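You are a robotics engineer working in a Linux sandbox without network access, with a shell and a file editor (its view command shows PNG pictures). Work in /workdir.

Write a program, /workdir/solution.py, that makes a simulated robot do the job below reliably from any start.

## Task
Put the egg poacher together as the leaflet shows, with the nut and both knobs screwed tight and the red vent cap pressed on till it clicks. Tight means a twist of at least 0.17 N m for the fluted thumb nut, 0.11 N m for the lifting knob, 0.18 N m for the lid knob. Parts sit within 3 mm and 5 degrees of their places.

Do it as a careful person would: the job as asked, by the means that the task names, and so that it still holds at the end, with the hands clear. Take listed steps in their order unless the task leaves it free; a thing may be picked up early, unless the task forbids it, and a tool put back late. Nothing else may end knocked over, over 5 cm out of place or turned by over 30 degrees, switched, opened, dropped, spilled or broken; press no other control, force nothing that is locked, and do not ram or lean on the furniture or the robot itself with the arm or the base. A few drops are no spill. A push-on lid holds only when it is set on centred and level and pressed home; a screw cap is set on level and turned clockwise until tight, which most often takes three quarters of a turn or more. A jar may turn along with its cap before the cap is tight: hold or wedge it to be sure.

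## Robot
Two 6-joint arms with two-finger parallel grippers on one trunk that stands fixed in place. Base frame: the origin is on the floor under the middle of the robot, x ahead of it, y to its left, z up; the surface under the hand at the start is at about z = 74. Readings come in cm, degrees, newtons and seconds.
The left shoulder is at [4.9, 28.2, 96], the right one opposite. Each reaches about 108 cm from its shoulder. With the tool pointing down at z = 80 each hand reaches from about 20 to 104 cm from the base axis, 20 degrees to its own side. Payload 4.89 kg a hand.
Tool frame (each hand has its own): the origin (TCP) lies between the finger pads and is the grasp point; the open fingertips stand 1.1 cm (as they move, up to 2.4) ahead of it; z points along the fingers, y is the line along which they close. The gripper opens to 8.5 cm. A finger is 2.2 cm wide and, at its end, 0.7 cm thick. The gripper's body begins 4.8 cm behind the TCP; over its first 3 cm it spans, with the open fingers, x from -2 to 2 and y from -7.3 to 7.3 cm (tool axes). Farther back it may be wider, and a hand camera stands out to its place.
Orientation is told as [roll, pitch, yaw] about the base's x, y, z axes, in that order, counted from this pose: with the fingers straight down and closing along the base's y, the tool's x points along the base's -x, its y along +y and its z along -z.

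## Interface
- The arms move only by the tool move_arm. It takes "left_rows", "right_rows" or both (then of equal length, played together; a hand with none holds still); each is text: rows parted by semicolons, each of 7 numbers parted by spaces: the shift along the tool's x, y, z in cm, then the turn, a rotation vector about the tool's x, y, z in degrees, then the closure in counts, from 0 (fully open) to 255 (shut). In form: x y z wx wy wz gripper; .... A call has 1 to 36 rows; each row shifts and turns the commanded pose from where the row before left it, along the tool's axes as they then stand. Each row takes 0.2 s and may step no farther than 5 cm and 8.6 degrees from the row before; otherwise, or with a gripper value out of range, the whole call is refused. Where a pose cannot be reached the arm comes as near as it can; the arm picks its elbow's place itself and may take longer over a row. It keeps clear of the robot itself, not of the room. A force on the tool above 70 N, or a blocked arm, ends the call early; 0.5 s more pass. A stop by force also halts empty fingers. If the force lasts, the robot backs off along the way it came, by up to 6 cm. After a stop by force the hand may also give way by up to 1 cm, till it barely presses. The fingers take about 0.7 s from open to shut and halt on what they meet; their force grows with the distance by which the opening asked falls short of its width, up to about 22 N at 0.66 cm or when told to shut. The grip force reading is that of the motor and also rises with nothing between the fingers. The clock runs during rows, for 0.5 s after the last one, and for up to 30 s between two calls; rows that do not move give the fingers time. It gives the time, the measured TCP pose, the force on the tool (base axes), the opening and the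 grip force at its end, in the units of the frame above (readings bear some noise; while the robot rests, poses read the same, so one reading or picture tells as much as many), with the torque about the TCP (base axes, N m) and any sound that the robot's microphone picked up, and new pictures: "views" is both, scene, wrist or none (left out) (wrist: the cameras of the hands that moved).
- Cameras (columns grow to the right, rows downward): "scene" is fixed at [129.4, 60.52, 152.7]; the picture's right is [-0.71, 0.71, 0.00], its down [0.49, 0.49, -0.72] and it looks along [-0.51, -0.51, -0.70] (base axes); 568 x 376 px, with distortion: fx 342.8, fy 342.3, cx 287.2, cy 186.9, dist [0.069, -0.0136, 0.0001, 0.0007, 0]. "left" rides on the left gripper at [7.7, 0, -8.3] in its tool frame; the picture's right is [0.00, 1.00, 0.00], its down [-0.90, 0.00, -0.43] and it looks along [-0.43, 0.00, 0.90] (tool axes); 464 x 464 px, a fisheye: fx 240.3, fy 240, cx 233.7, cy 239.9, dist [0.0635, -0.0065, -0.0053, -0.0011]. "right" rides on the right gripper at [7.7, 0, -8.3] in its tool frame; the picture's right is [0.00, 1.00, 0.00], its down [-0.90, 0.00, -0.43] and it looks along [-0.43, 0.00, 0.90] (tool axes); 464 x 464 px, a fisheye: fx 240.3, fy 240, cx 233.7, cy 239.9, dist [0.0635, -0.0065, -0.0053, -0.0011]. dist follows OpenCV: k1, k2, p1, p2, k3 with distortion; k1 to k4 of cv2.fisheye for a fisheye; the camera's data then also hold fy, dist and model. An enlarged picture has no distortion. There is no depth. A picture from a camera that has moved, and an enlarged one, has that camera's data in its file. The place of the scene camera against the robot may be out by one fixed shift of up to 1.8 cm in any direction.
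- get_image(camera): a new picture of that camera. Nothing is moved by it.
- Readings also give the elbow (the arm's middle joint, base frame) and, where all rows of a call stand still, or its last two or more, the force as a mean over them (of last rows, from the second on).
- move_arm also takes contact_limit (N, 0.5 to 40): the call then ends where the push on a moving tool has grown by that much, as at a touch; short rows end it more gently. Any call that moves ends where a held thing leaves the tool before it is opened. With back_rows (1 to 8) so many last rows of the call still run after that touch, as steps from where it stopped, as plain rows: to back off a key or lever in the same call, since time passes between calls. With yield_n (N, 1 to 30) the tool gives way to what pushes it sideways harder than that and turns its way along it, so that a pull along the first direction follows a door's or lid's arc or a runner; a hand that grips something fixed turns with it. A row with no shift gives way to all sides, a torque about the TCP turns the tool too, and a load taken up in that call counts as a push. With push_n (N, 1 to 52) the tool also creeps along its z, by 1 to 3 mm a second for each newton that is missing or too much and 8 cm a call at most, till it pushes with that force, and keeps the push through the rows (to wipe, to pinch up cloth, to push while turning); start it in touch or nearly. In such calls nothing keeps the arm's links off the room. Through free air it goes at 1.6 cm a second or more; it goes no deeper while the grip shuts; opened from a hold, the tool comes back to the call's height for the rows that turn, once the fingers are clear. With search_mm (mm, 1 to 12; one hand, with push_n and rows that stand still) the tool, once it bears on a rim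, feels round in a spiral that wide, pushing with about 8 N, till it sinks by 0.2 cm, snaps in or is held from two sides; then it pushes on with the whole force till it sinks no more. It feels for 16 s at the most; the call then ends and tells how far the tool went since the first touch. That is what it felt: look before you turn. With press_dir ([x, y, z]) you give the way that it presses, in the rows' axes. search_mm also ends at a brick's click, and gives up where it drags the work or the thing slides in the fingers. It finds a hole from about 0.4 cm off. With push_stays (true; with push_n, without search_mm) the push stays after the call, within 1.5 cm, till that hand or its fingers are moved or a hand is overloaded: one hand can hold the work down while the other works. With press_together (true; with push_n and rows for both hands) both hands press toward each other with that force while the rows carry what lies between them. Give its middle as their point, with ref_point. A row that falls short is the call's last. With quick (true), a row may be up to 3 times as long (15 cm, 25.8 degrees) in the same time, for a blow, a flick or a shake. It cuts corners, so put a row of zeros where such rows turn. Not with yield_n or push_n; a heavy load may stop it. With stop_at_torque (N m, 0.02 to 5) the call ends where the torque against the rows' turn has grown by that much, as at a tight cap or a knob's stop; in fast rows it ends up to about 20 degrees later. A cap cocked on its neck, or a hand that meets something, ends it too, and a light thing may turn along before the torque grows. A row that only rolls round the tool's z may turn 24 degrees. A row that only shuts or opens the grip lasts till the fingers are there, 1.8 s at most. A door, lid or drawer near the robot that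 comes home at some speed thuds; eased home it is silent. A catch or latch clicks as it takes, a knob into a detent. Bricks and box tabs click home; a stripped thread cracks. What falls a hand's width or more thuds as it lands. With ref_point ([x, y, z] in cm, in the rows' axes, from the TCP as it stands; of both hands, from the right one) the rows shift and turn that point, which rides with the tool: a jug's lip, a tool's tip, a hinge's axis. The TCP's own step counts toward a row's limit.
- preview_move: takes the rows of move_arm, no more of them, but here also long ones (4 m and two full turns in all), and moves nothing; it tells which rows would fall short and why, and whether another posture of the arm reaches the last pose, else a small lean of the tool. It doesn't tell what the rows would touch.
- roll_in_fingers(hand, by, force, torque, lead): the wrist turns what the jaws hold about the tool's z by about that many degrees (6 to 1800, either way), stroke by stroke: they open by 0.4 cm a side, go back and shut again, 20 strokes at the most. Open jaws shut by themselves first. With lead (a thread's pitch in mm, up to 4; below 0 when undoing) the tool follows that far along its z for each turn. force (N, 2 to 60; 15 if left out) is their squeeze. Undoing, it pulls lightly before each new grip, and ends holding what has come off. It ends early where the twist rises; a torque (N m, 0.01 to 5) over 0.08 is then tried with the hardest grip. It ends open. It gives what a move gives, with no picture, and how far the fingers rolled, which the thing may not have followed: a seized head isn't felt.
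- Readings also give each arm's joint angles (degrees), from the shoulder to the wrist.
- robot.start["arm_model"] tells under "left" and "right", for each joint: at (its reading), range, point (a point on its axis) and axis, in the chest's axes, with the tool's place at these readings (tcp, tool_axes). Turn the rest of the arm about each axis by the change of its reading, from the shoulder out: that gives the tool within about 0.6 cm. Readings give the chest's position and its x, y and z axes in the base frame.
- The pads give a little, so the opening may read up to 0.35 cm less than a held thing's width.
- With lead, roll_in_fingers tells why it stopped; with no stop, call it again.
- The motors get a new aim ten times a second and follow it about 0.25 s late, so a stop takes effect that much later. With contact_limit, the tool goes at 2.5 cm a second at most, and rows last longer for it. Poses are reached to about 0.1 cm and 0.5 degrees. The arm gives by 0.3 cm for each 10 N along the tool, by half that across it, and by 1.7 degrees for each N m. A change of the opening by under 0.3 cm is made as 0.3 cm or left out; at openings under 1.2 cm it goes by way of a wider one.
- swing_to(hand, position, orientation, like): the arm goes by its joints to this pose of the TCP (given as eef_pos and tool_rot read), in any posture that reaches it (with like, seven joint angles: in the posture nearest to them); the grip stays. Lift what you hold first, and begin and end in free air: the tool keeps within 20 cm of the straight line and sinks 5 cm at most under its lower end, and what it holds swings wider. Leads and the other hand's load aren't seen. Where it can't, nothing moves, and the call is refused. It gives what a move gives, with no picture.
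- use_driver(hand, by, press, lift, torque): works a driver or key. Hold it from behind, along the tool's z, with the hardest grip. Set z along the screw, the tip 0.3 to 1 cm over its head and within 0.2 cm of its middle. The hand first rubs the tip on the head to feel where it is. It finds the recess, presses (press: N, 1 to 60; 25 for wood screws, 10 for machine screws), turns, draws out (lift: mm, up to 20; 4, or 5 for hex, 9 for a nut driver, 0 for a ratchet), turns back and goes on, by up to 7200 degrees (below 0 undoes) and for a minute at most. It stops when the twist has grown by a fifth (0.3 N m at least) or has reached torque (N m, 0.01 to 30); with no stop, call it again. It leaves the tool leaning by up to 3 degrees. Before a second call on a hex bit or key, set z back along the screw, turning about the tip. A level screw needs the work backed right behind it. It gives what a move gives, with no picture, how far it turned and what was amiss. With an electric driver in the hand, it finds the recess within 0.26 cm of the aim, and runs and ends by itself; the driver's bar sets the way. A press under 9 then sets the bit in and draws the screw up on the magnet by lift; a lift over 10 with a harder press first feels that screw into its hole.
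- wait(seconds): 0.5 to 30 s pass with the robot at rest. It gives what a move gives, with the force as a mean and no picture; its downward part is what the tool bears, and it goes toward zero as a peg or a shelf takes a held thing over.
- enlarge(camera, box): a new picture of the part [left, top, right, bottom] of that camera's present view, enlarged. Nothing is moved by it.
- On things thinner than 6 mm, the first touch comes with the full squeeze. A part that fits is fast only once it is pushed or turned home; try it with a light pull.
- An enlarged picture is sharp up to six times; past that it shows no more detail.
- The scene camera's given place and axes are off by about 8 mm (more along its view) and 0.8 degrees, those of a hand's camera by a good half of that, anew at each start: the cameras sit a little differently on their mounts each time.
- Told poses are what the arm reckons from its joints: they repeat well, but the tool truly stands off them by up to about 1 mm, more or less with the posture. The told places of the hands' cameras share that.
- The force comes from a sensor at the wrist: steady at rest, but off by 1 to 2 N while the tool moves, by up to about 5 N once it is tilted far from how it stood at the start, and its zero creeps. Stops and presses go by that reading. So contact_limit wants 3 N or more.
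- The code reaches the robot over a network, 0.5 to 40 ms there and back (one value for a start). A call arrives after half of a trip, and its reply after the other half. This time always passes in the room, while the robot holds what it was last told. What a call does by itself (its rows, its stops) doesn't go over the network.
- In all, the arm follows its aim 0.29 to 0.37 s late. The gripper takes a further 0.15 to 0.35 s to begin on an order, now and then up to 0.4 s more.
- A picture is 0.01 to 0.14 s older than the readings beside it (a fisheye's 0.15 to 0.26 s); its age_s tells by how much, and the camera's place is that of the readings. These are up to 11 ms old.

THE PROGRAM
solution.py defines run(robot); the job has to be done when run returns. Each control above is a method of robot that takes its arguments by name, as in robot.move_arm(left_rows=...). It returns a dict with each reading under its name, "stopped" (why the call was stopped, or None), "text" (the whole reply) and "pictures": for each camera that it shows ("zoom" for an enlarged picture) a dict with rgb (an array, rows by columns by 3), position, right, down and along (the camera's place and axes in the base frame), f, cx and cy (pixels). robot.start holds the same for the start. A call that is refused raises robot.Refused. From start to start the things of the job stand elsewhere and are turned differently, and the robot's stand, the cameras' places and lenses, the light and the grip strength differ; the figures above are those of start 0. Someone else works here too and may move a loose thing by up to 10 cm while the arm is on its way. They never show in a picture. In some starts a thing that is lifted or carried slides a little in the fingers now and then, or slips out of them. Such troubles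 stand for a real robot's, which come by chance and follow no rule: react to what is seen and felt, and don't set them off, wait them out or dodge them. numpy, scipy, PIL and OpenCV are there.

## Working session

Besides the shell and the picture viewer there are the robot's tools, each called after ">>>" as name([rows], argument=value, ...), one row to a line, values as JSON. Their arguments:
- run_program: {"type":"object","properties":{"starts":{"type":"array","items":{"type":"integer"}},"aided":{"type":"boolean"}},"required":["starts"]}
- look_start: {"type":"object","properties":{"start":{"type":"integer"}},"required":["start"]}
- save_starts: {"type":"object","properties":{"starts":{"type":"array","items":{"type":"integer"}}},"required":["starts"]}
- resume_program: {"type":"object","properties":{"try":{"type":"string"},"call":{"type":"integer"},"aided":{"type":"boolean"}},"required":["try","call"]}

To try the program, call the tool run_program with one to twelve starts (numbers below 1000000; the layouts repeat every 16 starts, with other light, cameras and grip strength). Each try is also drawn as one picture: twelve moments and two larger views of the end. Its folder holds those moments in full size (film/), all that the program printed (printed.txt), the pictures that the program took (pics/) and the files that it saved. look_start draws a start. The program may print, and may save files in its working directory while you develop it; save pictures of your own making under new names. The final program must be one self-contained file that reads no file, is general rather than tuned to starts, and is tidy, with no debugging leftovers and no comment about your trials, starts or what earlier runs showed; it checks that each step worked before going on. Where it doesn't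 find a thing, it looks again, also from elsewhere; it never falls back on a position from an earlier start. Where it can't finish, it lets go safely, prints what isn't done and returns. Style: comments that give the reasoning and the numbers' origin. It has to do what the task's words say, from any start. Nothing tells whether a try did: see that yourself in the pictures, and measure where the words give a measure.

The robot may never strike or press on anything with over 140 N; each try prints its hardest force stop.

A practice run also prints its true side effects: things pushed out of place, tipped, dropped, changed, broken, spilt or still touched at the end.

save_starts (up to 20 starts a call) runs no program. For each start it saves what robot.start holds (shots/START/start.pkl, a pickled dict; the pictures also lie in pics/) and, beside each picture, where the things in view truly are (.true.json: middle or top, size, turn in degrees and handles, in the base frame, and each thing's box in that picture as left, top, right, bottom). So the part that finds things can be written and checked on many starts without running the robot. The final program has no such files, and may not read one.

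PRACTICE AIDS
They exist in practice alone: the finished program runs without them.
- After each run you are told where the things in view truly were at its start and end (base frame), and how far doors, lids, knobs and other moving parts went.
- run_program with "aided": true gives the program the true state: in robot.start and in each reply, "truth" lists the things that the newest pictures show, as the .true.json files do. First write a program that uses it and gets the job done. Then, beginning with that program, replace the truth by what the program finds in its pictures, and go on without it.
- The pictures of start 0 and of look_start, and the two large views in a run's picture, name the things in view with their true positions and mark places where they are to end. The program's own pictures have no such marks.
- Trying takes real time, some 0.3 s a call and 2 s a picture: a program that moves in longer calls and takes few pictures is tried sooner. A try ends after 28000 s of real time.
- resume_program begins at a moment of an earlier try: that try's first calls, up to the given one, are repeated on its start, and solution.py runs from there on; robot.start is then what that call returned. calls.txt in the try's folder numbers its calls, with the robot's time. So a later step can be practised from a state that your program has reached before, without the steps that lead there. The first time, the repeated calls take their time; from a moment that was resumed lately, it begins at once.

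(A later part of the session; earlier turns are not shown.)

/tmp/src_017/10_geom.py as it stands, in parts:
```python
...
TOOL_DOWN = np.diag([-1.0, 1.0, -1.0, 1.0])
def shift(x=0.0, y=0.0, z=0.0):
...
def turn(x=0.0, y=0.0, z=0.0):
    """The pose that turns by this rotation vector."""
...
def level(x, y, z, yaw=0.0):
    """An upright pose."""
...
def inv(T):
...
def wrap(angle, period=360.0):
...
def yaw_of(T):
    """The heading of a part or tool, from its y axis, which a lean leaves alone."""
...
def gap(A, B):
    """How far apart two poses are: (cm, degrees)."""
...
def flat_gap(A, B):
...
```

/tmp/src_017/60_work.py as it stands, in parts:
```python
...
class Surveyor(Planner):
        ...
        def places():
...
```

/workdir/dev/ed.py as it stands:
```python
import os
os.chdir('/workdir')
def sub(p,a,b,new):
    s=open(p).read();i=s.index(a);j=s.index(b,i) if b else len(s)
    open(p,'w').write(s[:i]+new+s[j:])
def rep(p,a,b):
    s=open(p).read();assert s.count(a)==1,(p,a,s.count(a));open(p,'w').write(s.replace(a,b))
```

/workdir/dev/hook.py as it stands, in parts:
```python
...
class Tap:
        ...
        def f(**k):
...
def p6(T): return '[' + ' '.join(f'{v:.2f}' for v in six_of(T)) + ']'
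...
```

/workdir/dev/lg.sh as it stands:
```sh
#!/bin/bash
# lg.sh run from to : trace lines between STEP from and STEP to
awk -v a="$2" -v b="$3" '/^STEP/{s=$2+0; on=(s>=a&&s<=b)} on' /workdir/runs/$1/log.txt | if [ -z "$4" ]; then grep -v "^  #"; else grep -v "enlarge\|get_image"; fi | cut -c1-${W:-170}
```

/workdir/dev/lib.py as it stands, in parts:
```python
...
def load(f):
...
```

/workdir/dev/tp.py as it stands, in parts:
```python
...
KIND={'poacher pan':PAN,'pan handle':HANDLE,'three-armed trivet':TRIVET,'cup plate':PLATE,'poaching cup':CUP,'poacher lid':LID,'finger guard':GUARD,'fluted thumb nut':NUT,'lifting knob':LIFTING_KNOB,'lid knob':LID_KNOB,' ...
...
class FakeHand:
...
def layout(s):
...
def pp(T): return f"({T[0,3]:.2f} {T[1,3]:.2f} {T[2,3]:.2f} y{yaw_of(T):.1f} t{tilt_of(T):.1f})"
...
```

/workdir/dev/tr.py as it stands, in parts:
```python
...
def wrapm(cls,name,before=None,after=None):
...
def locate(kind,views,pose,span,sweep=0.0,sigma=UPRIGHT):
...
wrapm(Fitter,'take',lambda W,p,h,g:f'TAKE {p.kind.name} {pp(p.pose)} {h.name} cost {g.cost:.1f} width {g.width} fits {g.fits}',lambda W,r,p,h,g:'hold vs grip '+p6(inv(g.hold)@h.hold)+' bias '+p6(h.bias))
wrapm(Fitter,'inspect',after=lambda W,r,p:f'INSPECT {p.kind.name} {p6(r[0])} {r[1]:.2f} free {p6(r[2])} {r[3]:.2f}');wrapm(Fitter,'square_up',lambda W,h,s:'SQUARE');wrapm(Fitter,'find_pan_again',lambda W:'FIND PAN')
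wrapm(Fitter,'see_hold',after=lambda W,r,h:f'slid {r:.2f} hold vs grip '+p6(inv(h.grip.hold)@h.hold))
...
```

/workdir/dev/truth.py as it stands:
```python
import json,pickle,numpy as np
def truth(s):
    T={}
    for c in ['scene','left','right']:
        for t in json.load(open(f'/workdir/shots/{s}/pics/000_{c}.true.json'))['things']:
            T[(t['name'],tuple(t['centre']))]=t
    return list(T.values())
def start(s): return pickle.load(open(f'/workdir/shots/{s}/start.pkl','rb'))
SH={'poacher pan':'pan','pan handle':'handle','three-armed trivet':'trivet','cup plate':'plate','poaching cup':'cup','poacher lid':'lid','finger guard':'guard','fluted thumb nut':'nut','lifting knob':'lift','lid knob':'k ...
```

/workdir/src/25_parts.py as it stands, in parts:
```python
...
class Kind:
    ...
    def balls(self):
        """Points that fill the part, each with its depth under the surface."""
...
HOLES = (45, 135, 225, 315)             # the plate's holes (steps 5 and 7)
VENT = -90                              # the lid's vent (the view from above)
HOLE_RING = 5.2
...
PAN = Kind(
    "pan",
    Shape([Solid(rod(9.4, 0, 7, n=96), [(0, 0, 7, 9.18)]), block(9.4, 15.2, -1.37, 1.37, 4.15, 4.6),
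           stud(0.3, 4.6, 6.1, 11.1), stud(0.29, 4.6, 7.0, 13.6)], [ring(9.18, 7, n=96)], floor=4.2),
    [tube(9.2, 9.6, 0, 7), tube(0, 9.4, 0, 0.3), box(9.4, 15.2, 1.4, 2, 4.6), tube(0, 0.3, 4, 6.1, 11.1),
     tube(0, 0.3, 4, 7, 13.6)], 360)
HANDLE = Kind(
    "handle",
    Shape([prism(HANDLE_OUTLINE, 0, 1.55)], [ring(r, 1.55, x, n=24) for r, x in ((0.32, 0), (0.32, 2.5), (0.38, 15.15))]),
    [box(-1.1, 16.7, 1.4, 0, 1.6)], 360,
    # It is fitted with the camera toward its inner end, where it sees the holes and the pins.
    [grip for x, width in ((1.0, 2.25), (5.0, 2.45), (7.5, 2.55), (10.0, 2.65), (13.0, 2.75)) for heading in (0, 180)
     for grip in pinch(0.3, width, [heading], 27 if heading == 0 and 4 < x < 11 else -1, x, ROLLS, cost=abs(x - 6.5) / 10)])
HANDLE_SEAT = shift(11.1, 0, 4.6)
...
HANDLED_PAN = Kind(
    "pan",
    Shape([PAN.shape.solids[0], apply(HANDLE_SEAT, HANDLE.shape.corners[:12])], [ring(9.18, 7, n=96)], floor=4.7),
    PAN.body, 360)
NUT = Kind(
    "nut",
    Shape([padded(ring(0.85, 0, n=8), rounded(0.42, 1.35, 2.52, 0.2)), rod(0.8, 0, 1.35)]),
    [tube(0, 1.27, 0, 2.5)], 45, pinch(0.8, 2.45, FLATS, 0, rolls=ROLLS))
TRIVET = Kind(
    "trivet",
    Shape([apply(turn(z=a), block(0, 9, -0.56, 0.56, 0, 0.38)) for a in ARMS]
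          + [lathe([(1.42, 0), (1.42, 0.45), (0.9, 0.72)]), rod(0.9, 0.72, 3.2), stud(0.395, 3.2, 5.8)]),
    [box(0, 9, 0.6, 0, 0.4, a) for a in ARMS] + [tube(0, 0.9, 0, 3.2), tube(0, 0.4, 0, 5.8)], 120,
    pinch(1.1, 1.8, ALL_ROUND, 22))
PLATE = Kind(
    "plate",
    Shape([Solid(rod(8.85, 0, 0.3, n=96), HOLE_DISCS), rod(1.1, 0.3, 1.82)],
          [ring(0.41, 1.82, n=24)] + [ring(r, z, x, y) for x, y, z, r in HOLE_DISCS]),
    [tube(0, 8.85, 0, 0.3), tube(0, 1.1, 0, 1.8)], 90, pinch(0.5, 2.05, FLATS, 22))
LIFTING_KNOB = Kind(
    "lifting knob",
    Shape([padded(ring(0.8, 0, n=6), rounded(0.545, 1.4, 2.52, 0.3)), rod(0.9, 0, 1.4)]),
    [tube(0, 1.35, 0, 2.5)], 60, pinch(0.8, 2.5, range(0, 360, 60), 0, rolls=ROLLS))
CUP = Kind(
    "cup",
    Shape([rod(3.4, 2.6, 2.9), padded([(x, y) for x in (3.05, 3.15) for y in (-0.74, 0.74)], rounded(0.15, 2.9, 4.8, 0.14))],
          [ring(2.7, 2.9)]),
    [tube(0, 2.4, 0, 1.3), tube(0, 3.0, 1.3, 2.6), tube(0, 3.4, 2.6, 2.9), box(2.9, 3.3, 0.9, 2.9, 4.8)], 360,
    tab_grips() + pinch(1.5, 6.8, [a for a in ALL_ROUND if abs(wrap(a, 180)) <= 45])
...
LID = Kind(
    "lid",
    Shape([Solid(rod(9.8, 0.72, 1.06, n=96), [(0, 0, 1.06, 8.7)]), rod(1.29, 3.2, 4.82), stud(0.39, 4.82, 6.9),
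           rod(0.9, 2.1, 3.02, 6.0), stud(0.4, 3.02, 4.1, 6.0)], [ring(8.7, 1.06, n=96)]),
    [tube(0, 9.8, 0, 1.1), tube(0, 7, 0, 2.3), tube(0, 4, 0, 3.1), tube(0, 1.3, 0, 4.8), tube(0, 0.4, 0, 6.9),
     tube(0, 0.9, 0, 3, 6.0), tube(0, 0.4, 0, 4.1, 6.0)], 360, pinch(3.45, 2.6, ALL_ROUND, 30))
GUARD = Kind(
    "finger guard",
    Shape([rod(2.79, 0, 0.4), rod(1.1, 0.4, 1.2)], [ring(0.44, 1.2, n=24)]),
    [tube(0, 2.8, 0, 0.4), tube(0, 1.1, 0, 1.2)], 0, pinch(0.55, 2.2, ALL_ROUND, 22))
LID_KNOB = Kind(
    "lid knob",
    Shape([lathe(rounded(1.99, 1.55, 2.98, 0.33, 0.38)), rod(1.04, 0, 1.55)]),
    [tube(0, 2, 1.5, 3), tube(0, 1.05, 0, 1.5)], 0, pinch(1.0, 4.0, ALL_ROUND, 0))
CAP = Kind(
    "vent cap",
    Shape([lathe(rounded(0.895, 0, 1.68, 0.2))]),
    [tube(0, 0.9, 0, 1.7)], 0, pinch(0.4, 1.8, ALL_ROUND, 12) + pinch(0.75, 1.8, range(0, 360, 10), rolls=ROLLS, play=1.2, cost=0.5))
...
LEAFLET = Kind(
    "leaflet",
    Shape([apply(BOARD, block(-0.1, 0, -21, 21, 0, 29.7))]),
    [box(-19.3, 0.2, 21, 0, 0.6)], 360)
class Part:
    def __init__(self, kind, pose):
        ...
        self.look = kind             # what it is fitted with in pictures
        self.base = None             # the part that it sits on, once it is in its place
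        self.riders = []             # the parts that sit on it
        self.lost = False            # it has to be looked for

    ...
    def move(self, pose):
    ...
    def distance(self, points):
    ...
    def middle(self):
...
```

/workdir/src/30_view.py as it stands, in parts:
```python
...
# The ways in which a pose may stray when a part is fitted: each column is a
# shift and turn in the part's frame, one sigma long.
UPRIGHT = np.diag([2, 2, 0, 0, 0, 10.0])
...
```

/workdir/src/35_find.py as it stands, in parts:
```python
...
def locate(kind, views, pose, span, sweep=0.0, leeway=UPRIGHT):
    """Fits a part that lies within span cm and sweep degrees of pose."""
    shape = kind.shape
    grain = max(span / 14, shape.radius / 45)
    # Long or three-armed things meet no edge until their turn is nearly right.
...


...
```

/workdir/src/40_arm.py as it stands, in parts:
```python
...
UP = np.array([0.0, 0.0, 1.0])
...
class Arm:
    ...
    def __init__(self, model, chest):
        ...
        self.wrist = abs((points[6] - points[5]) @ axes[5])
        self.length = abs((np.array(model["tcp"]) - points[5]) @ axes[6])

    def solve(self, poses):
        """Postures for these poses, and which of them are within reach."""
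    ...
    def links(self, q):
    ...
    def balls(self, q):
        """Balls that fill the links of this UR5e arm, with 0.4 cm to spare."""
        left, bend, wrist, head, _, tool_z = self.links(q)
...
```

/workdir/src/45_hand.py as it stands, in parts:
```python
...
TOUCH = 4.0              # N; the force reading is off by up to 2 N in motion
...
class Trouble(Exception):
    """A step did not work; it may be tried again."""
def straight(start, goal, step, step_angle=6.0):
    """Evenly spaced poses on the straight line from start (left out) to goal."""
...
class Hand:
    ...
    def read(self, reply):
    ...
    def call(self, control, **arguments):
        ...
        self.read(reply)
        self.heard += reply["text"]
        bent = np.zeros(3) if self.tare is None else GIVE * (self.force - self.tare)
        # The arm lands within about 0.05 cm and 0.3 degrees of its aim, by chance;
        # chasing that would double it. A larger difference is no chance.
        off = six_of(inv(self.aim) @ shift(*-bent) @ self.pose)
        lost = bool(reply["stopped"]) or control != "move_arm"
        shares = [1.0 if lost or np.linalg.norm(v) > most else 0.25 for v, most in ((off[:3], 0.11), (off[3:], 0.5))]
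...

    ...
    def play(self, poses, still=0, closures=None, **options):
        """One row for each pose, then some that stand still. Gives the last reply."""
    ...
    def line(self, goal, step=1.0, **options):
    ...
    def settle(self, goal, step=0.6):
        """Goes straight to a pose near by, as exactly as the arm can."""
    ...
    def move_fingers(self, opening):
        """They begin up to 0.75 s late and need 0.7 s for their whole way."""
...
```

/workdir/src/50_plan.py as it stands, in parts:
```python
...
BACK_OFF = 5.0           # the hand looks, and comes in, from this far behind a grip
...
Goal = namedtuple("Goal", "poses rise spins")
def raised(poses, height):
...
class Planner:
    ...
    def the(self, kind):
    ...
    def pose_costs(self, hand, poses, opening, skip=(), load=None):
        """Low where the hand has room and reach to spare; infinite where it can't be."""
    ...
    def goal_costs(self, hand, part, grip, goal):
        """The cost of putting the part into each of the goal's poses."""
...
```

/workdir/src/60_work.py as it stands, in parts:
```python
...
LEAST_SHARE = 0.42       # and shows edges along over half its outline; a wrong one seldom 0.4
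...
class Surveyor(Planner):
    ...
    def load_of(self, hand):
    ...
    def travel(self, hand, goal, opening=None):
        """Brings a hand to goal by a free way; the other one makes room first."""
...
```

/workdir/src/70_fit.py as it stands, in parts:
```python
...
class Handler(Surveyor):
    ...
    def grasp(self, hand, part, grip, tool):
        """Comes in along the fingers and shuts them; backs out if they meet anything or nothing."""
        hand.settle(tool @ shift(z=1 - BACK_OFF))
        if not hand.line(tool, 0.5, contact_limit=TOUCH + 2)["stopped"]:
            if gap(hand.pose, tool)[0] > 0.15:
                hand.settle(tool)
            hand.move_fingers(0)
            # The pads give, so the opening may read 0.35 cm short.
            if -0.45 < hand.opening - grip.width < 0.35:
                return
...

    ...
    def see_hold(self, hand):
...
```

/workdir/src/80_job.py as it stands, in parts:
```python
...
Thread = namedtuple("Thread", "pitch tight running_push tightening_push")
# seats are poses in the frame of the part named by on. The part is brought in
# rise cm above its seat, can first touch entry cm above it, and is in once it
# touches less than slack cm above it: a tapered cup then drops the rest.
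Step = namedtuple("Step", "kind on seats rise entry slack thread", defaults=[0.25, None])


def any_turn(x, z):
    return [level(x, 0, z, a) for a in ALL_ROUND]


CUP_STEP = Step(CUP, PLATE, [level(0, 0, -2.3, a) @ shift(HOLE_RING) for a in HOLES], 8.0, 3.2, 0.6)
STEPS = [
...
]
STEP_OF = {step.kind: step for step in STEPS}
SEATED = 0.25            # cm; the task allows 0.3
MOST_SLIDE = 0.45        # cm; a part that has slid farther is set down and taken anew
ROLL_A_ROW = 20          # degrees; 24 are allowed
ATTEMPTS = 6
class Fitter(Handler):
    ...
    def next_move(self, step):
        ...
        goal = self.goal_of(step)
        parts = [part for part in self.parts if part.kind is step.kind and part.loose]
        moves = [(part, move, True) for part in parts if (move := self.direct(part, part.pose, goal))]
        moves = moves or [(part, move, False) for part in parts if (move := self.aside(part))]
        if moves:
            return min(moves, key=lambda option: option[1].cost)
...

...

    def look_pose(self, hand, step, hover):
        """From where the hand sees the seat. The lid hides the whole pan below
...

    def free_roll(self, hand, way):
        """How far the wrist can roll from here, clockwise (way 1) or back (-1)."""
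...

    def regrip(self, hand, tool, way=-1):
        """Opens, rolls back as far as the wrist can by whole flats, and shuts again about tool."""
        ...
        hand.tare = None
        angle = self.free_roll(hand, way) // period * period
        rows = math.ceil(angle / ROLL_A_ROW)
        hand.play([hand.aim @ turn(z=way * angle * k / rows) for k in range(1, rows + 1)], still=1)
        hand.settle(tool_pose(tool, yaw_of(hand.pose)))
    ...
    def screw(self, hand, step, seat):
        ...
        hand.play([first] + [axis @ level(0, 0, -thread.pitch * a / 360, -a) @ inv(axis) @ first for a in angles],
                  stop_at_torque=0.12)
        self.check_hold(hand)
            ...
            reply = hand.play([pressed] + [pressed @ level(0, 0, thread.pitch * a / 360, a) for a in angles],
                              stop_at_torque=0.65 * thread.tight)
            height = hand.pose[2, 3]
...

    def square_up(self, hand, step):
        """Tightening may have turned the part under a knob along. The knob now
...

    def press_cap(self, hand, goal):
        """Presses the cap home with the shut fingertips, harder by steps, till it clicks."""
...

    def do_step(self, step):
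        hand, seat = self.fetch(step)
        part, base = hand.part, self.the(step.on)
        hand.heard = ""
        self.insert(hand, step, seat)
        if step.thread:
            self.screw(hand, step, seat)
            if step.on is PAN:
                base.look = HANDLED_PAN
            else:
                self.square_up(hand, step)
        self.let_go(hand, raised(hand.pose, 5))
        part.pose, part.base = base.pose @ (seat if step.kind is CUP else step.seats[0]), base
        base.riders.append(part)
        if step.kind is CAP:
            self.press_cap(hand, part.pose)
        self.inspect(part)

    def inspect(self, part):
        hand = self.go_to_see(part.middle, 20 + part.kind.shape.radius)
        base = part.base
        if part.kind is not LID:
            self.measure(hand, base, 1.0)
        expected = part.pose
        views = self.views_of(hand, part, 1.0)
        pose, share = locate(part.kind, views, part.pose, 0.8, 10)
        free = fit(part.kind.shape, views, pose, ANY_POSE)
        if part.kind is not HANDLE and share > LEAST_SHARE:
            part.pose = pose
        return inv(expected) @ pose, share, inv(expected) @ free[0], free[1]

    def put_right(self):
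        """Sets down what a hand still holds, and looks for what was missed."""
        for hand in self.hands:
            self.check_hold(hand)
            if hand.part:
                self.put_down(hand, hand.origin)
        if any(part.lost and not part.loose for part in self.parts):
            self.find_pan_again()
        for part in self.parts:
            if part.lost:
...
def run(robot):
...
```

```bash
cd /workdir && W=175 dev/lg.sh 018_start46 11 11 all | sed -n '/LOWERED/,$p' | sed 's/move_arm//;s/stop_at_torque/sat/' | grep -v " op5\.[0-9]* *$" | cut -c1-150 | tail -32; W=330 dev/lg.sh 018_start36 12 12 all | sed -n 3,7p;  W=330 dev/lg.sh 018_start46 12 12 all | sed -n '3,9p'
```

```text
LOWERED lid knob left 0.66 push 0.7 (8s)
SCREW
  #414 t807.0 20 {'sat': 0.12} r p[67.3 -7.6 90.08] r[0.3 -0.4 -135.1] F[0.5 1.8 2.7] T[-0.43 -0.26 0.02] op3.96 
  #415 t807.9 1  r p[67.28 -7.6 90.09] r[0.3 -0.3 -135.1] F[2.0 2.7 1.4] T[-0.21 -0.25 0.02] op3.96 
  #419 t817.3 5  r p[67.29 -7.62 90.11] r[0.1 -0.1 179.9] F[-0.5 -0.1 1.0] T[0.0 -0.06 -0.01] op3.96 
  #420 t822.2 19 {'sat': 0.11699999999999999} r p[67.3 -7.63 90.0] r[0.1 0.2 -145.1] F[1.5 0.6 6.0] T[-0.01 0.07 0.02] op3.96 
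  #421 t823.0 1  r p[67.29 -7.63 90.0] r[0.0 0.2 -145.1] F[1.7 1.1 4.2] T[-0.01 -0.01 0.03] op3.96 
  #425 t832.9 5  r p[67.24 -7.64 90.01] r[0.2 -0.1 179.9] F[-0.8 -0.4 2.3] T[0.02 -0.04 0.0] op3.96 
  #426 t838.1 19 {'sat': 0.11699999999999999} r p[67.31 -7.6 89.87] r[0.1 -0.1 -144.9] F[-2.7 -0.6 8.9] T[0.0 -0.16 0.02] op3.96 
  #427 t839.0 1  r p[67.27 -7.63 89.87] r[0.1 -0.2 -145.0] F[0.6 0.6 2.6] T[0.0 -0.14 0.01] op3.96 
  #431 t848.4 5  r p[67.29 -7.65 89.9] r[-0.1 -0.3 179.8] F[-0.9 0.2 0.5] T[-0.07 -0.13 -0.02] op3.96 
  #432 t853.3 19 {'sat': 0.11699999999999999} r p[67.27 -7.64 89.78] r[-0.1 -0.1 -144.8] F[-2.0 -0.3 6.9] T[-0.08 0.0 0.03] op3.96 
  #433 t854.2 1  r p[67.27 -7.64 89.78] r[-0.1 0.0 -144.9] F[-1.0 0.2 3.0] T[-0.08 -0.05 0.03] op3.96 
  #437 t864.0 5  r p[67.27 -7.65 89.81] r[0.0 0.1 179.7] F[-0.4 0.7 0.4] T[-0.05 -0.1 0.01] op3.96 
  #438 t868.5 19 {'sat': 0.11699999999999999} r p[67.28 -7.63 89.7] r[0.0 0.0 -144.9] F[-2.1 0.0 7.1] T[-0.08 -0.08 0.03] op3.96 
  #439 t869.3 1  r p[67.28 -7.63 89.7] r[0.0 0.0 -145.0] F[-1.6 -0.1 5.0] T[-0.06 -0.07 0.03] op3.96 
  #443 t879.4 5  r p[67.27 -7.63 89.69] r[0.0 0.1 179.9] F[-0.7 -0.2 0.0] T[-0.01 -0.1 0.0] op3.96 
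  #444 t884.9 19 {'sat': 0.11699999999999999} r p[67.28 -7.62 89.64] r[-0.1 -0.1 -57.2] F[-0.9 0.3 2.2] T[-0.11 0.23 -0.05] op3.96 stopped in row 15 (
TIGHTEN zero -0.01
  #445 t886.2 3  r p[67.28 -7.61 89.64] r[-0.1 -0.2 -57.1] F[-1.9 -0.2 8.5] T[-0.09 0.04 -0.06] op3.96 
  #446 t887.4 3  r p[67.36 -7.57 89.64] r[0.0 -0.3 -59.7] F[-2.1 -0.4 11.2] T[-0.02 -0.1 0.17] op3.96 
  #447 t888.7 3  r p[67.27 -7.65 89.63] r[0.0 0.0 -63.4] F[0.8 0.4 13.8] T[-0.16 0.13 0.24] op3.96 
TIGHT True (12s)
SQUARE
  #448 t889.7 2  r p[67.26 -7.66 89.63] r[0.0 0.1 -63.6] F[0.5 0.9 6.7] T[-0.13 -0.08 0.14] op3.96 
see square_up lid (67.15 -7.64 80.24 y1.9 t0.0) moved [-0.15 0.02 0.00 0.00 0.00 0.31] share 0.75
  #450 t890.8 1  r p[67.25 -7.66 89.64] r[0.0 0.2 -63.6] F[1.9 1.7 1.9] T[-0.08 -0.11 0.11] op3.96 
  #453 t899.8 19  r p[65.71 -8.5 99.33] r[-0.1 0.1 29.0] F[-0.4 0.1 0.0] T[-0.04 -0.03 0.0] op8.51 
see inspect lid (67.24 -7.66 80.24 y5.0 t0.0) moved [0.09 -0.02 0.00 0.00 0.00 3.08] share 0.76
see inspect lid knob (67.21 -7.65 86.26 y5.6 t0.0) moved [-0.03 0.01 0.00 0.00 0.00 0.65] share 0.99
INSPECT lid knob [-0.03 0.01 0.00 0.00 0.00 0.65] 0.99 free [0.02 0.03 -0.05 0.27 -0.73 0.83] 0.99 (4s)
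  #487 t961.9 move_arm14  r p[87.89 0.26 81.88] r[0.1 -6.1 14.5] F[-0.4 1.0 0.7] T[-0.15 -0.05 -0.02] op3.4 
see take vent cap (88.46 0.28 73.96 y-1.9 t0.0) moved [-0.04 -0.27 0.00 0.00 0.00 -1.59] share 1.00
  #489 t963.2 move_arm3  r p[88.0 0.18 80.86] r[0.1 -6.1 13.1] F[0.1 0.3 0.9] T[-0.06 0.01 0.0] op3.4 
  #490 t965.5 move_arm8 {'contact_limit': 6.0} r p[88.36 0.45 77.61] r[0.1 -6.5 13.2] F[0.1 0.5 0.9] T[-0.09 0.02 0.01] op3.4 the right upper arm leant on something, up to 61 N | hardest press of base, trunk or arm so far: 61 N
  #491 t967.5 move_arm3  r p[88.66 0.34 79.21] r[0.0 -6.8 12.9] F[-0.4 0.8 -0.4] T[-0.13 -0.07 -0.02] op3.4 the right upper arm leant on something, up to 75 N | hardest press of base, trunk or arm so far: 75 N | stops so far: 1 | stopped in row 3 (right hand): the arm was blocked (upper arm on something outside); the commanded p
  #456 t904.3 move_arm15  r p[56.11 16.16 81.65] r[0.0 0.0 44.7] F[-0.5 -0.6 0.7] T[0.08 -0.05 0.0] op3.4 
see take vent cap (55.94 15.92 73.94 y0.0 t0.0) moved [-0.07 -0.23 0.00 0.00 0.00 -0.03] share 0.63
  #458 t905.6 move_arm3  r p[56.03 15.91 80.81] r[0.0 0.0 44.7] F[-0.5 0.1 0.5] T[-0.04 -0.05 0.0] op3.4 
  #459 t908.1 move_arm9 {'contact_limit': 6.0} r p[55.94 15.86 76.79] r[0.0 0.0 44.7] F[-0.7 -0.2 0.6] T[0.01 -0.09 0.01] op3.4 
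  #460 t910.1 move_arm5  r p[55.94 15.85 76.79] r[0.0 0.0 44.7] F[-0.6 0.0 0.7] T[-0.02 -0.07 0.0] op0.0 
  #461 t912.4 move_arm5  r p[55.94 15.86 76.78] r[0.0 0.0 44.7] F[-0.5 -0.1 0.8] T[0.0 -0.05 0.0] op3.4 
  #462 t914.4 move_arm7  r p[55.97 15.87 81.74] r[0.0 0.0 45.2] F[-1.0 -0.1 -0.1] T[0.0 -0.13 0.0] op3.4 
```

```bash
cd /workdir/dev && cat > st.py <<'EOF'
from tp import *
import pickle
def world(f):
    hs,ps,table,bare=pickle.load(open('/workdir/runs/'+f,'rb'))
    d=start(int(f.split('start')[1].split('/')[0])%16)
    W=Fitter([FakeHand(n,d) for n in('left','right')],table);W.bare=bare.reshape(-1,2)
    K={k.name:k for k in KIND.values()};W.parts=[Part(K[n],p) for n,p,b in ps]
    for p,(_,_,b) in zip(W.parts,ps):
        if b is not None: p.base=W.parts[b];p.base.riders.append(p)
    return W
def tool(p,r):
    T=shift(*p);T[:3,:3]=Rotation.from_euler('xyz',r,degrees=True).as_matrix()@TOOL_DOWN[:3,:3];return T
EOF
cat > t1.py <<'EOF'
from st import *
W=world('018_start36/state_486.pkl');L=W.the(LEAFLET);Lt=layout(4).the(LEAFLET);print(pp(L.pose),pp(Lt.pose))
print([t for t in truth(4) if t['name']=='leaflet'])
h=W.hands[1]
for p,r in (([88.36,0.45,77.61],[0.1,-6.5,13.2]),([88.66,0.34,79.21],[0,-6.8,12.9]),([88.0,0.18,80.86],[0.1,-6.1,13.1]),([88.45,0.3,76.8],[0,-6,13])):
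    q,ok=h.arm.solve(tool(p,r));b,rad=h.arm.balls(q)
    for l in (L,Lt):
        d=l.distance(b);k=(d-rad).argmin();print(np.degrees(q).round(1),k,b[k].round(1),d[k].round(2),rad[k])
EOF
python3 t1.py; cd ..; grep -h "^  #49[01]" runs/018_start36/log.txt | cut -c100-; ls runs/018_start36/film
```

```text
(50.40 7.40 73.96 y-0.0 t0.0) (50.35 7.30 74.00 y-0.0 t0.0)
[{'name': 'leaflet', 'centre': [40.8, 7.3, 87.3], 'size': [42.0, 19.3, 26.5], 'yaw': 90.0, 'tilt': 0, 'foot_top_z': [74.0, 100.5], 'box': [296, -43, 511, 145]}]
[19.1 73.  28.5 -6.5 -0.6 -5.9] 17 [ 35.4 -17.2 106.9] 7.4 5.4
[19.1 73.  28.5 -6.5 -0.6 -5.9] 17 [ 35.4 -17.2 106.9] 7.32 5.4
[19.  72.5 27.3 -6.8 -0.7 -6.1] 17 [ 35.3 -17.3 107.3] 7.71 5.4
[19.  72.5 27.3 -6.8 -0.7 -6.1] 17 [ 35.3 -17.3 107.3] 7.63 5.4
[19.  70.5 28.7 -6.1 -0.5 -5.9] 17 [ 34.9 -17.4 108.5] 8.9 5.4
[19.  70.5 28.7 -6.1 -0.5 -5.9] 17 [ 34.9 -17.4 108.5] 8.82 5.4
[19.  74.  27.5 -6.  -0.6 -6. ] 17 [ 35.6 -17.2 106.3] 6.84 5.4
[19.  74.  27.5 -6.  -0.6 -6. ] 17 [ 35.6 -17.2 106.3] 6.76 5.4
] T[-0.09 0.02 0.01] op3.4 the right upper arm leant on something, up to 61 N | hardest press of base, trunk or arm so far: 61 N
2] op3.4 the right upper arm leant on something, up to 75 N | hardest press of base, trunk or arm so far: 75 N | stops so far: 1 | stopped in row 3 (right hand): the arm was blocked (upper arm on something outside); the commanded pose is now the measured one
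00_0s.png
01_41s.png
02_70s.png
03_132s.png
04_175s.png
05_257s.png
06_321s.png
07_453s.png
08_559s.png
09_771s.png
10_903s.png
11_1018s.png
```

```bash
cd /workdir && python3 - <<'EOF'
exec(open('/workdir/dev/ed.py').read())
P='src/40_arm.py'
sub(P,'        """Balls that fill the links',None,'''        """Balls that fill the links of this UR5e arm. The upper arm counts as a
        slab as thick and wide as the housings at its ends: 12.2 by 13.4 cm."""
        left, bend, wrist, head, _, tool_z = self.links(q)
        side = self.inward * left
        along = (bend - self.shoulder) / self.upper
        below = np.cross(left, along)
        runs = [(self.shoulder + 13.9 * side, bend + 13.9 * side, 6.3, 6.3, 16), (bend + side, wrist + side, 6.3, 4.6, 12),
                (wrist - 1.5 * side, wrist + 13.4 * side, 4.5, 4.5, 5), (wrist + 13.4 * side, head, 4.5, 4.5, 4),
                (head - 2 * tool_z, head + 9 * tool_z, 4.5, 4.5, 4)]
        runs += [(self.shoulder + 3.5 * below + k * side, bend + 3.5 * below + k * side + 2 * along, 2.9, 2.9, 18) for k in (10, 18)]
        points = [a + (b - a) * t for a, b, *_, n in runs for t in np.linspace(0, 1, n)]
        return np.stack(points, -2), np.concatenate([np.linspace(*run[2:]) for run in runs]) + self.spare


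''')
rep(P,'''        self.length = abs(''','''        self.spare = 0.0             # cm; grows if the arm touches something after all
        self.length = abs(''')
P='src/45_hand.py'
rep(P,'''        self.heard += reply["text"]
''','''        self.heard += reply["text"]
        if "leant on" in reply["text"]:
            self.arm.spare += 0.7
            reply["stopped"] = reply["stopped"] or "the arm touched something"
''')
P='src/35_find.py'
rep(P,'''    shape = kind.shape
    grain''','''    shape, leeway = kind.shape, leeway if kind.period else leeway[:, :-1]
    grain''')
P='src/30_view.py'
rep(P,"# shift and turn in the part's frame, one sigma long.","# shift and turn in the part's frame, one sigma long. The last is about its axis.")
P='src/25_parts.py'
rep(P,"cost=abs(x - 6.5) / 10)","cost=abs(x - 5) / 5)")
P='src/70_fit.py'
rep(P,'''            # The pads give, so the opening may read 0.35 cm short.
            if -0.45 < hand.opening - grip.width < 0.35:''','''            # The pads give by up to 0.35 cm, and a cup gripped across its rim gives too.
            if 0.92 * grip.width - 0.35 < hand.opening < grip.width + 0.35:''')
rep(P,'''        hand.settle(tool @ shift(z=1 - BACK_OFF))
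        if not hand.line(tool, 0.5, contact_limit=TOUCH + 2)["stopped"]:
            if gap(hand.pose, tool)[0] > 0.15:
                hand.settle(tool)
''','''        hand.settle(tool @ shift(z=1 - BACK_OFF))
        if not hand.line(tool, 0.5, contact_limit=TOUCH + 2)["stopped"] and gap(hand.pose, tool)[0] < 0.5:
            if gap(hand.pose, tool)[0] > 0.15:
                hand.settle(tool)
''')
P='src/80_job.py'
sub(P,"    def look_pose(","    def free_roll(",'''    def look_pose(self, hand, kind, hover):
        """From where the hand sees the seat. The handle hides the pins below it and
        the lid the whole pan, so these two are held to one side."""
        if kind is HANDLE:
            poses = np.array([hover @ shift(y=y) for y in (5, -5)])
        elif kind is LID:
            axis = level(*self.the(PAN).pose[:3, 3])
            aside = shift(*(-10 * hover[:3, 0] * [1, 1, 0] + 8 * UP)) @ hover
            poses = np.array([axis @ turn(z=a) @ inv(axis) @ aside for a in sorted(range(-180, 180, 30), key=abs)])
        else:
            return hover
        costs = self.pose_costs(hand, poses, hand.opening, [hand.part], self.load_of(hand))
        return poses[np.argmin(costs + 0.15 * np.arange(len(poses)))]

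    def insert(self, hand, step, seat):
        """Lines the held part up with its seat by sight, and lowers it in. What
        catches on a rim is tried again, in the end a little to each side."""
        kind, base = step.kind, self.the(step.on)
        for x, y in ((0, 0), (0, 0), (0.12, 0), (-0.12, 0), (0, 0.12), (0, -0.12)):
            self.travel(hand, self.look_pose(hand, kind, raised(base.pose @ seat @ hand.hold, step.rise)))
            if self.see_hold(hand) > MOST_SLIDE:
                raise Trouble(f"the {kind.name} has slid in the fingers")
            before = base.pose
            self.measure(hand, base, 1.0, 0, (base.pose @ seat)[:3, 3] + min(step.entry, 2.4) * UP)
            if kind is LID:      # the bit of rim in view only shows that the pan is still there
                base.move(before)
            goal = shift(x, y) @ base.pose @ seat
            if kind in (HANDLE, LID):
                self.travel(hand, raised(goal @ hand.hold, step.rise))
            left = self.lower(hand, goal, step.entry + 0.4)
            # A long part that catches at one end swings in the fingers before the push grows.
            swung = kind.shape.radius > 3 and MOST_SLIDE < self.see_hold(hand) < np.inf
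            if step.slack - 0.65 < left < step.slack and not swung or kind is CUP and -0.3 < left < step.slack and not swung:
                return
            hand.line(raised(hand.pose, step.rise - left), 0.5)
            if swung:
                raise Trouble(f"the {kind.name} caught and swung in the fingers")
        raise Trouble(f"the {kind.name} does not go in")

''')
rep(P,"if step.slack - 0.65 < left < step.slack and not swung or kind is CUP and -0.3 < left < step.slack and not swung:","if step.rests[0] < left < step.rests[1] and not swung:")
sub(P,"# seats are poses","def any_turn",'''# seats are poses in the frame of the part named by on. The part is brought in
# rise cm above its seat and can first touch entry cm above it. It is in if it
# comes to rest between the heights rests; a tapered cup then drops by itself.
Step = namedtuple("Step", "kind on seats rise entry rests thread", defaults=[(-0.25, 0.25), None])


''')
sub(P,"CUP_STEP = Step","STEP_OF = ",'''CUP_STEP = Step(CUP, PLATE, [level(0, 0, -2.3, a) @ shift(HOLE_RING) for a in HOLES], 8.0, 3.2, (-0.25, 0.6))
STEPS = [
    Step(HANDLE, PAN, [HANDLE_SEAT], 4.5, 2.4),
    Step(NUT, PAN, any_turn(13.6, 6.2), 3.5, 0.8, (0.4, 1.0), Thread(0.11, 0.17, 2, 2)),
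    Step(TRIVET, PAN, [level(0, 0, 0.4, a) for a in (0, 120, 240)], 8.5, 6.7),
    Step(PLATE, TRIVET, [level(0, 0, 3.25, a) for a in (0, 90, 180, 270)], 5.5, 3.4),
    Step(LIFTING_KNOB, PLATE, any_turn(0, 1.85), 4.0, 0.8, (0.4, 1.0), Thread(0.12, 0.11, 8, 18)),
    CUP_STEP, CUP_STEP, CUP_STEP, CUP_STEP,
    Step(LID, PAN, [level(0, 0, 6.3, VENT)], 4.0, 0.9),
    Step(GUARD, LID, any_turn(0, 4.82), 5.0, 2.1),
    Step(LID_KNOB, LID, any_turn(0, 6.02), 4.0, 0.9, (0.3, 1.0), Thread(0.12, 0.18, 11, 24)),
    Step(CAP, LID, any_turn(6.0, 3.02), 4.0, 1.1, (-0.2, 1.25)),
]
''')
rep(P,"stop_at_torque=0.65 * thread.tight)","stop_at_torque=min(0.65 * thread.tight, 0.09))")
rep(P,'''    def regrip(self, hand, tool, way=-1):''','''    def regrip(self, hand, tool):''')
rep(P,'''self.free_roll(hand, way) // period * period
        rows = math.ceil(angle / ROLL_A_ROW)
        hand.play([hand.aim @ turn(z=way * angle * k / rows)''','''self.free_roll(hand, -1) // period * period
        rows = math.ceil(angle / ROLL_A_ROW)
        hand.play([hand.aim @ turn(z=-angle * k / rows)''')
sub(P,"    def square_up(","    def press_cap(","")
sub(P,"    def do_step(","    def put_right(",'''    def do_step(self, step):
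        hand, seat = self.fetch(step)
        part, base = hand.part, self.the(step.on)
        hand.heard = ""
        self.insert(hand, step, seat)
        if step.thread:
            self.screw(hand, step, seat)
        self.let_go(hand, raised(hand.pose, 5))
        part.seat = seat if step.kind is CUP else step.seats[0]
        part.pose, part.base = base.pose @ part.seat, base
        base.riders.append(part)
        if step.kind is NUT:
            base.look = HANDLED_PAN
        if step.kind is CAP:
            self.press_cap(hand, part.pose)
        for _ in range(4):
            correction = self.inspect(part)
            if correction is None:
                return
            self.adjust(part, correction)

    def inspect(self, part):
        """Looks at a fitted part from above. Gives the shift and turn that would set
        it straight, or None if it is. With a knob that is the part which it holds
        fast: tightening may have turned that along."""
        kind, base, pan = part.kind, part.base, self.the(PAN)
        judged = base if kind in (LIFTING_KNOB, LID_KNOB) else part
        hand = self.go_to_see(judged.middle if kind is HANDLE else np.r_[judged.pose[:2, 3], judged.middle[2]], 20 + judged.kind.shape.radius)
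        if self.the(LID).loose:
            self.measure(hand, pan, 1.0)
        if base is not pan:
            self.measure(hand, base, 1.0, 180 * (judged is base))
        pose, share = locate(kind, self.views_of(hand, part, 1.0), part.pose, 0.8, 180 if STEP_OF[kind].thread else 10)
        if share < LEAST_SHARE or flat_gap(pose, base.pose @ part.seat) > 0.5:
            base.riders.remove(part)
            part.base, part.lost = None, True
            raise Trouble(f"the {kind.name} is not in its place")
        part.pose = pose
        place = judged.base.pose @ judged.seat if kind in (CUP, PLATE) else self.place_of(judged.kind)
        angle = wrap(yaw_of(place) - yaw_of(judged.pose), judged.kind.period or 360)
        # Only the trivet and the lid have play enough to stand off their places.
        off = (place - judged.pose)[:2, 3] * (judged is base)
        if kind in (TRIVET, PLATE, LIFTING_KNOB, CUP, LID_KNOB) and (abs(angle) > MOST_TURN or np.linalg.norm(off) > MOST_SHIFT):
            return off, angle
        return None

    def adjust(self, part, correction):
        """Grips a seated part, lifts it a little with what hangs on it, and sets it straight."""
        off, angle = correction
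        shares = np.linspace(0, 1, math.ceil(abs(angle) / 15) + 2)
        goal = Goal(np.array([shift(*off * k) @ part.pose @ turn(z=angle * k) for k in shares]), BACK_OFF, False)
        options = [(self.goal_costs(hand, part, grip, goal).max() + grip.cost + flat_gap(hand.pose, part.pose) / 50, hand, grip)
                   for hand in self.hands for grip in part.kind.grips if grip.fits and grip.cost < 0.8]
        cost, hand, grip = min(options, key=lambda option: option[0])
        if cost == np.inf:
            return
        tools = goal.poses @ grip.hold
        self.travel(hand, tools[0] @ shift(z=-BACK_OFF), grip.opening)
        self.grasp(hand, part, grip, tools[0])
        hand.line(raised(tools[0], 0.25), 0.1)
        hand.play([pose for a, b in zip(tools, tools[1:]) for pose in straight(raised(a, 0.25), raised(b, 0.25), 0.1, 5)], still=1)
        hand.line(tools[-1], 0.1, still=1, contact_limit=TOUCH + 2)
        hand.move_fingers(grip.opening)
        hand.line(raised(hand.pose, BACK_OFF), 0.8)
        judged = part.base if STEP_OF[part.kind].thread else part
        judged.move(goal.poses[-1] @ inv(part.pose) @ judged.pose)

''')
rep(P,"ROLL_A_ROW = 20 ","MOST_SHIFT, MOST_TURN = 0.15, 2.5        # half of what the task allows\nROLL_A_ROW = 20 ")
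rep(P,"        parts = [part for part in self.parts if part.kind is step.kind and part.loose]\n        moves = [(part","        parts = [part for part in self.parts if part.kind is step.kind and part.loose]\n        if not parts:\n            raise Trouble('none left')\n        moves = [(part")
rep('src/25_parts.py','''        self.base = None             # the part that it sits on, once it is in its place
''','''        self.base = None             # the part that it sits on, once it is in its place
        self.seat = None             # and that place, in the frame of the base
''')
T='dev/tr.py'
rep(T,"wrapm(Fitter,'inspect',after=lambda W,r,p:f'INSPECT {p.kind.name} {p6(r[0])} {r[1]:.2f} free {p6(r[2])} {r[3]:.2f}');wrapm(Fitter,'square_up',lambda W,h,s:'SQUARE')","wrapm(Fitter,'inspect',after=lambda W,r,p:f'INSPECT {p.kind.name} {p6(inv(p.base.pose@p.seat)@p.pose)} -> {r}');wrapm(Fitter,'adjust',lambda W,h,s:'ADJUST')")
rep(T,"p.base=W.parts[b];p.base.riders.append(p)","p.base=W.parts[b];p.base.riders.append(p);p.seat=min(STEP_OF[p.kind].seats[:4 if p.kind is CUP else 1],key=lambda s:flat_gap(p.base.pose@s,p.pose))")
EOF
cd dev; python3 t1.py | tail -8; (python3 tp.py 0 1 2 3 4 5 6 7 > /tmp/a.txt 2>&1 &  python3 tp.py 8 9 10 11 12 13 14 15 > /tmp/b.txt 2>&1; wait); cat /tmp/a.txt /tmp/b.txt
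```

```text
[19.1 73.  28.5 -6.5 -0.6 -5.9] 73 [ 34.2 -13.2 103.3] 3.14 2.9
[19.1 73.  28.5 -6.5 -0.6 -5.9] 73 [ 34.2 -13.2 103.3] 3.08 2.9
[19.  72.5 27.3 -6.8 -0.7 -6.1] 73 [ 34.2 -13.2 103.7] 3.43 2.9
[19.  72.5 27.3 -6.8 -0.7 -6.1] 73 [ 34.2 -13.2 103.7] 3.38 2.9
[19.  70.5 28.7 -6.1 -0.5 -5.9] 73 [ 33.9 -13.3 104.9] 4.7 2.9
[19.  70.5 28.7 -6.1 -0.5 -5.9] 73 [ 33.9 -13.3 104.9] 4.64 2.9
[19.  74.  27.5 -6.  -0.6 -6. ] 73 [ 34.4 -13.2 102.7] 2.49 2.9
[19.  74.  27.5 -6.  -0.6 -6. ] 73 [ 34.4 -13.2 102.7] 2.43 2.9
0 handle:L1.1 liftin:L1.5>L cup:L0.7 cup:L0.9>L lid:R0.5 vent c:L0.2 11s
1 handle:[cup]L>L 9s
2 handle:L0.2 trivet:L0.5 cup:L0.7 cup:L>R0.5 cup:L2.0(6.6)>R lid:[vent c]R1.2>R vent c:R0.2 18s
3 handle:L1.2 cup:L0.7 cup:R0.7 cup:L0.7>L vent c:L0.5 9s
4 handle:[cup]L>L cup:L0.7 vent c:R0.5 12s
5 handle:[cup]L>L0.2 nut:L0.5>L cup:L0.7 cup:L0.7>L vent c:L0.2 19s
6 cup:L0.5 cup:L0.7 vent c:R2.0>R 8s
7 liftin:L1.8>L cup:L0.7 cup:L1.0>L0.7 cup:L2.6(8.1)>L0.5 lid:R0.7 vent c:L0.9>L0.2 21s
8 trivet:L0.5 cup:L0.7 cup:FAIL[72. 69.] 12s
9 handle:[cup]L>L2.3(6.3)>L liftin:L0.5>L cup:L0.7 cup:L0.9 lid:[vent c]R3.5(9.6)>R0.5 vent c:L0.2 21s
10 cup:L1.8>L finger:R1.5>R vent c:L1.3>L 14s
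11 handle:R0.5 cup:L0.7 cup:R0.7 10s
12 handle:L0.2 nut:L1.3>R cup:L0.7 vent c:R0.7>R 10s
13 handle:[cup]L>L0.2 cup:L0.7 22s
14 handle:L0.2 14s
15 handle:R2.5(6.6)>L nut:L0.2>L cup:L0.2>L0.5 cup:L1.5>L0.7 vent c:L0.5 12s
```

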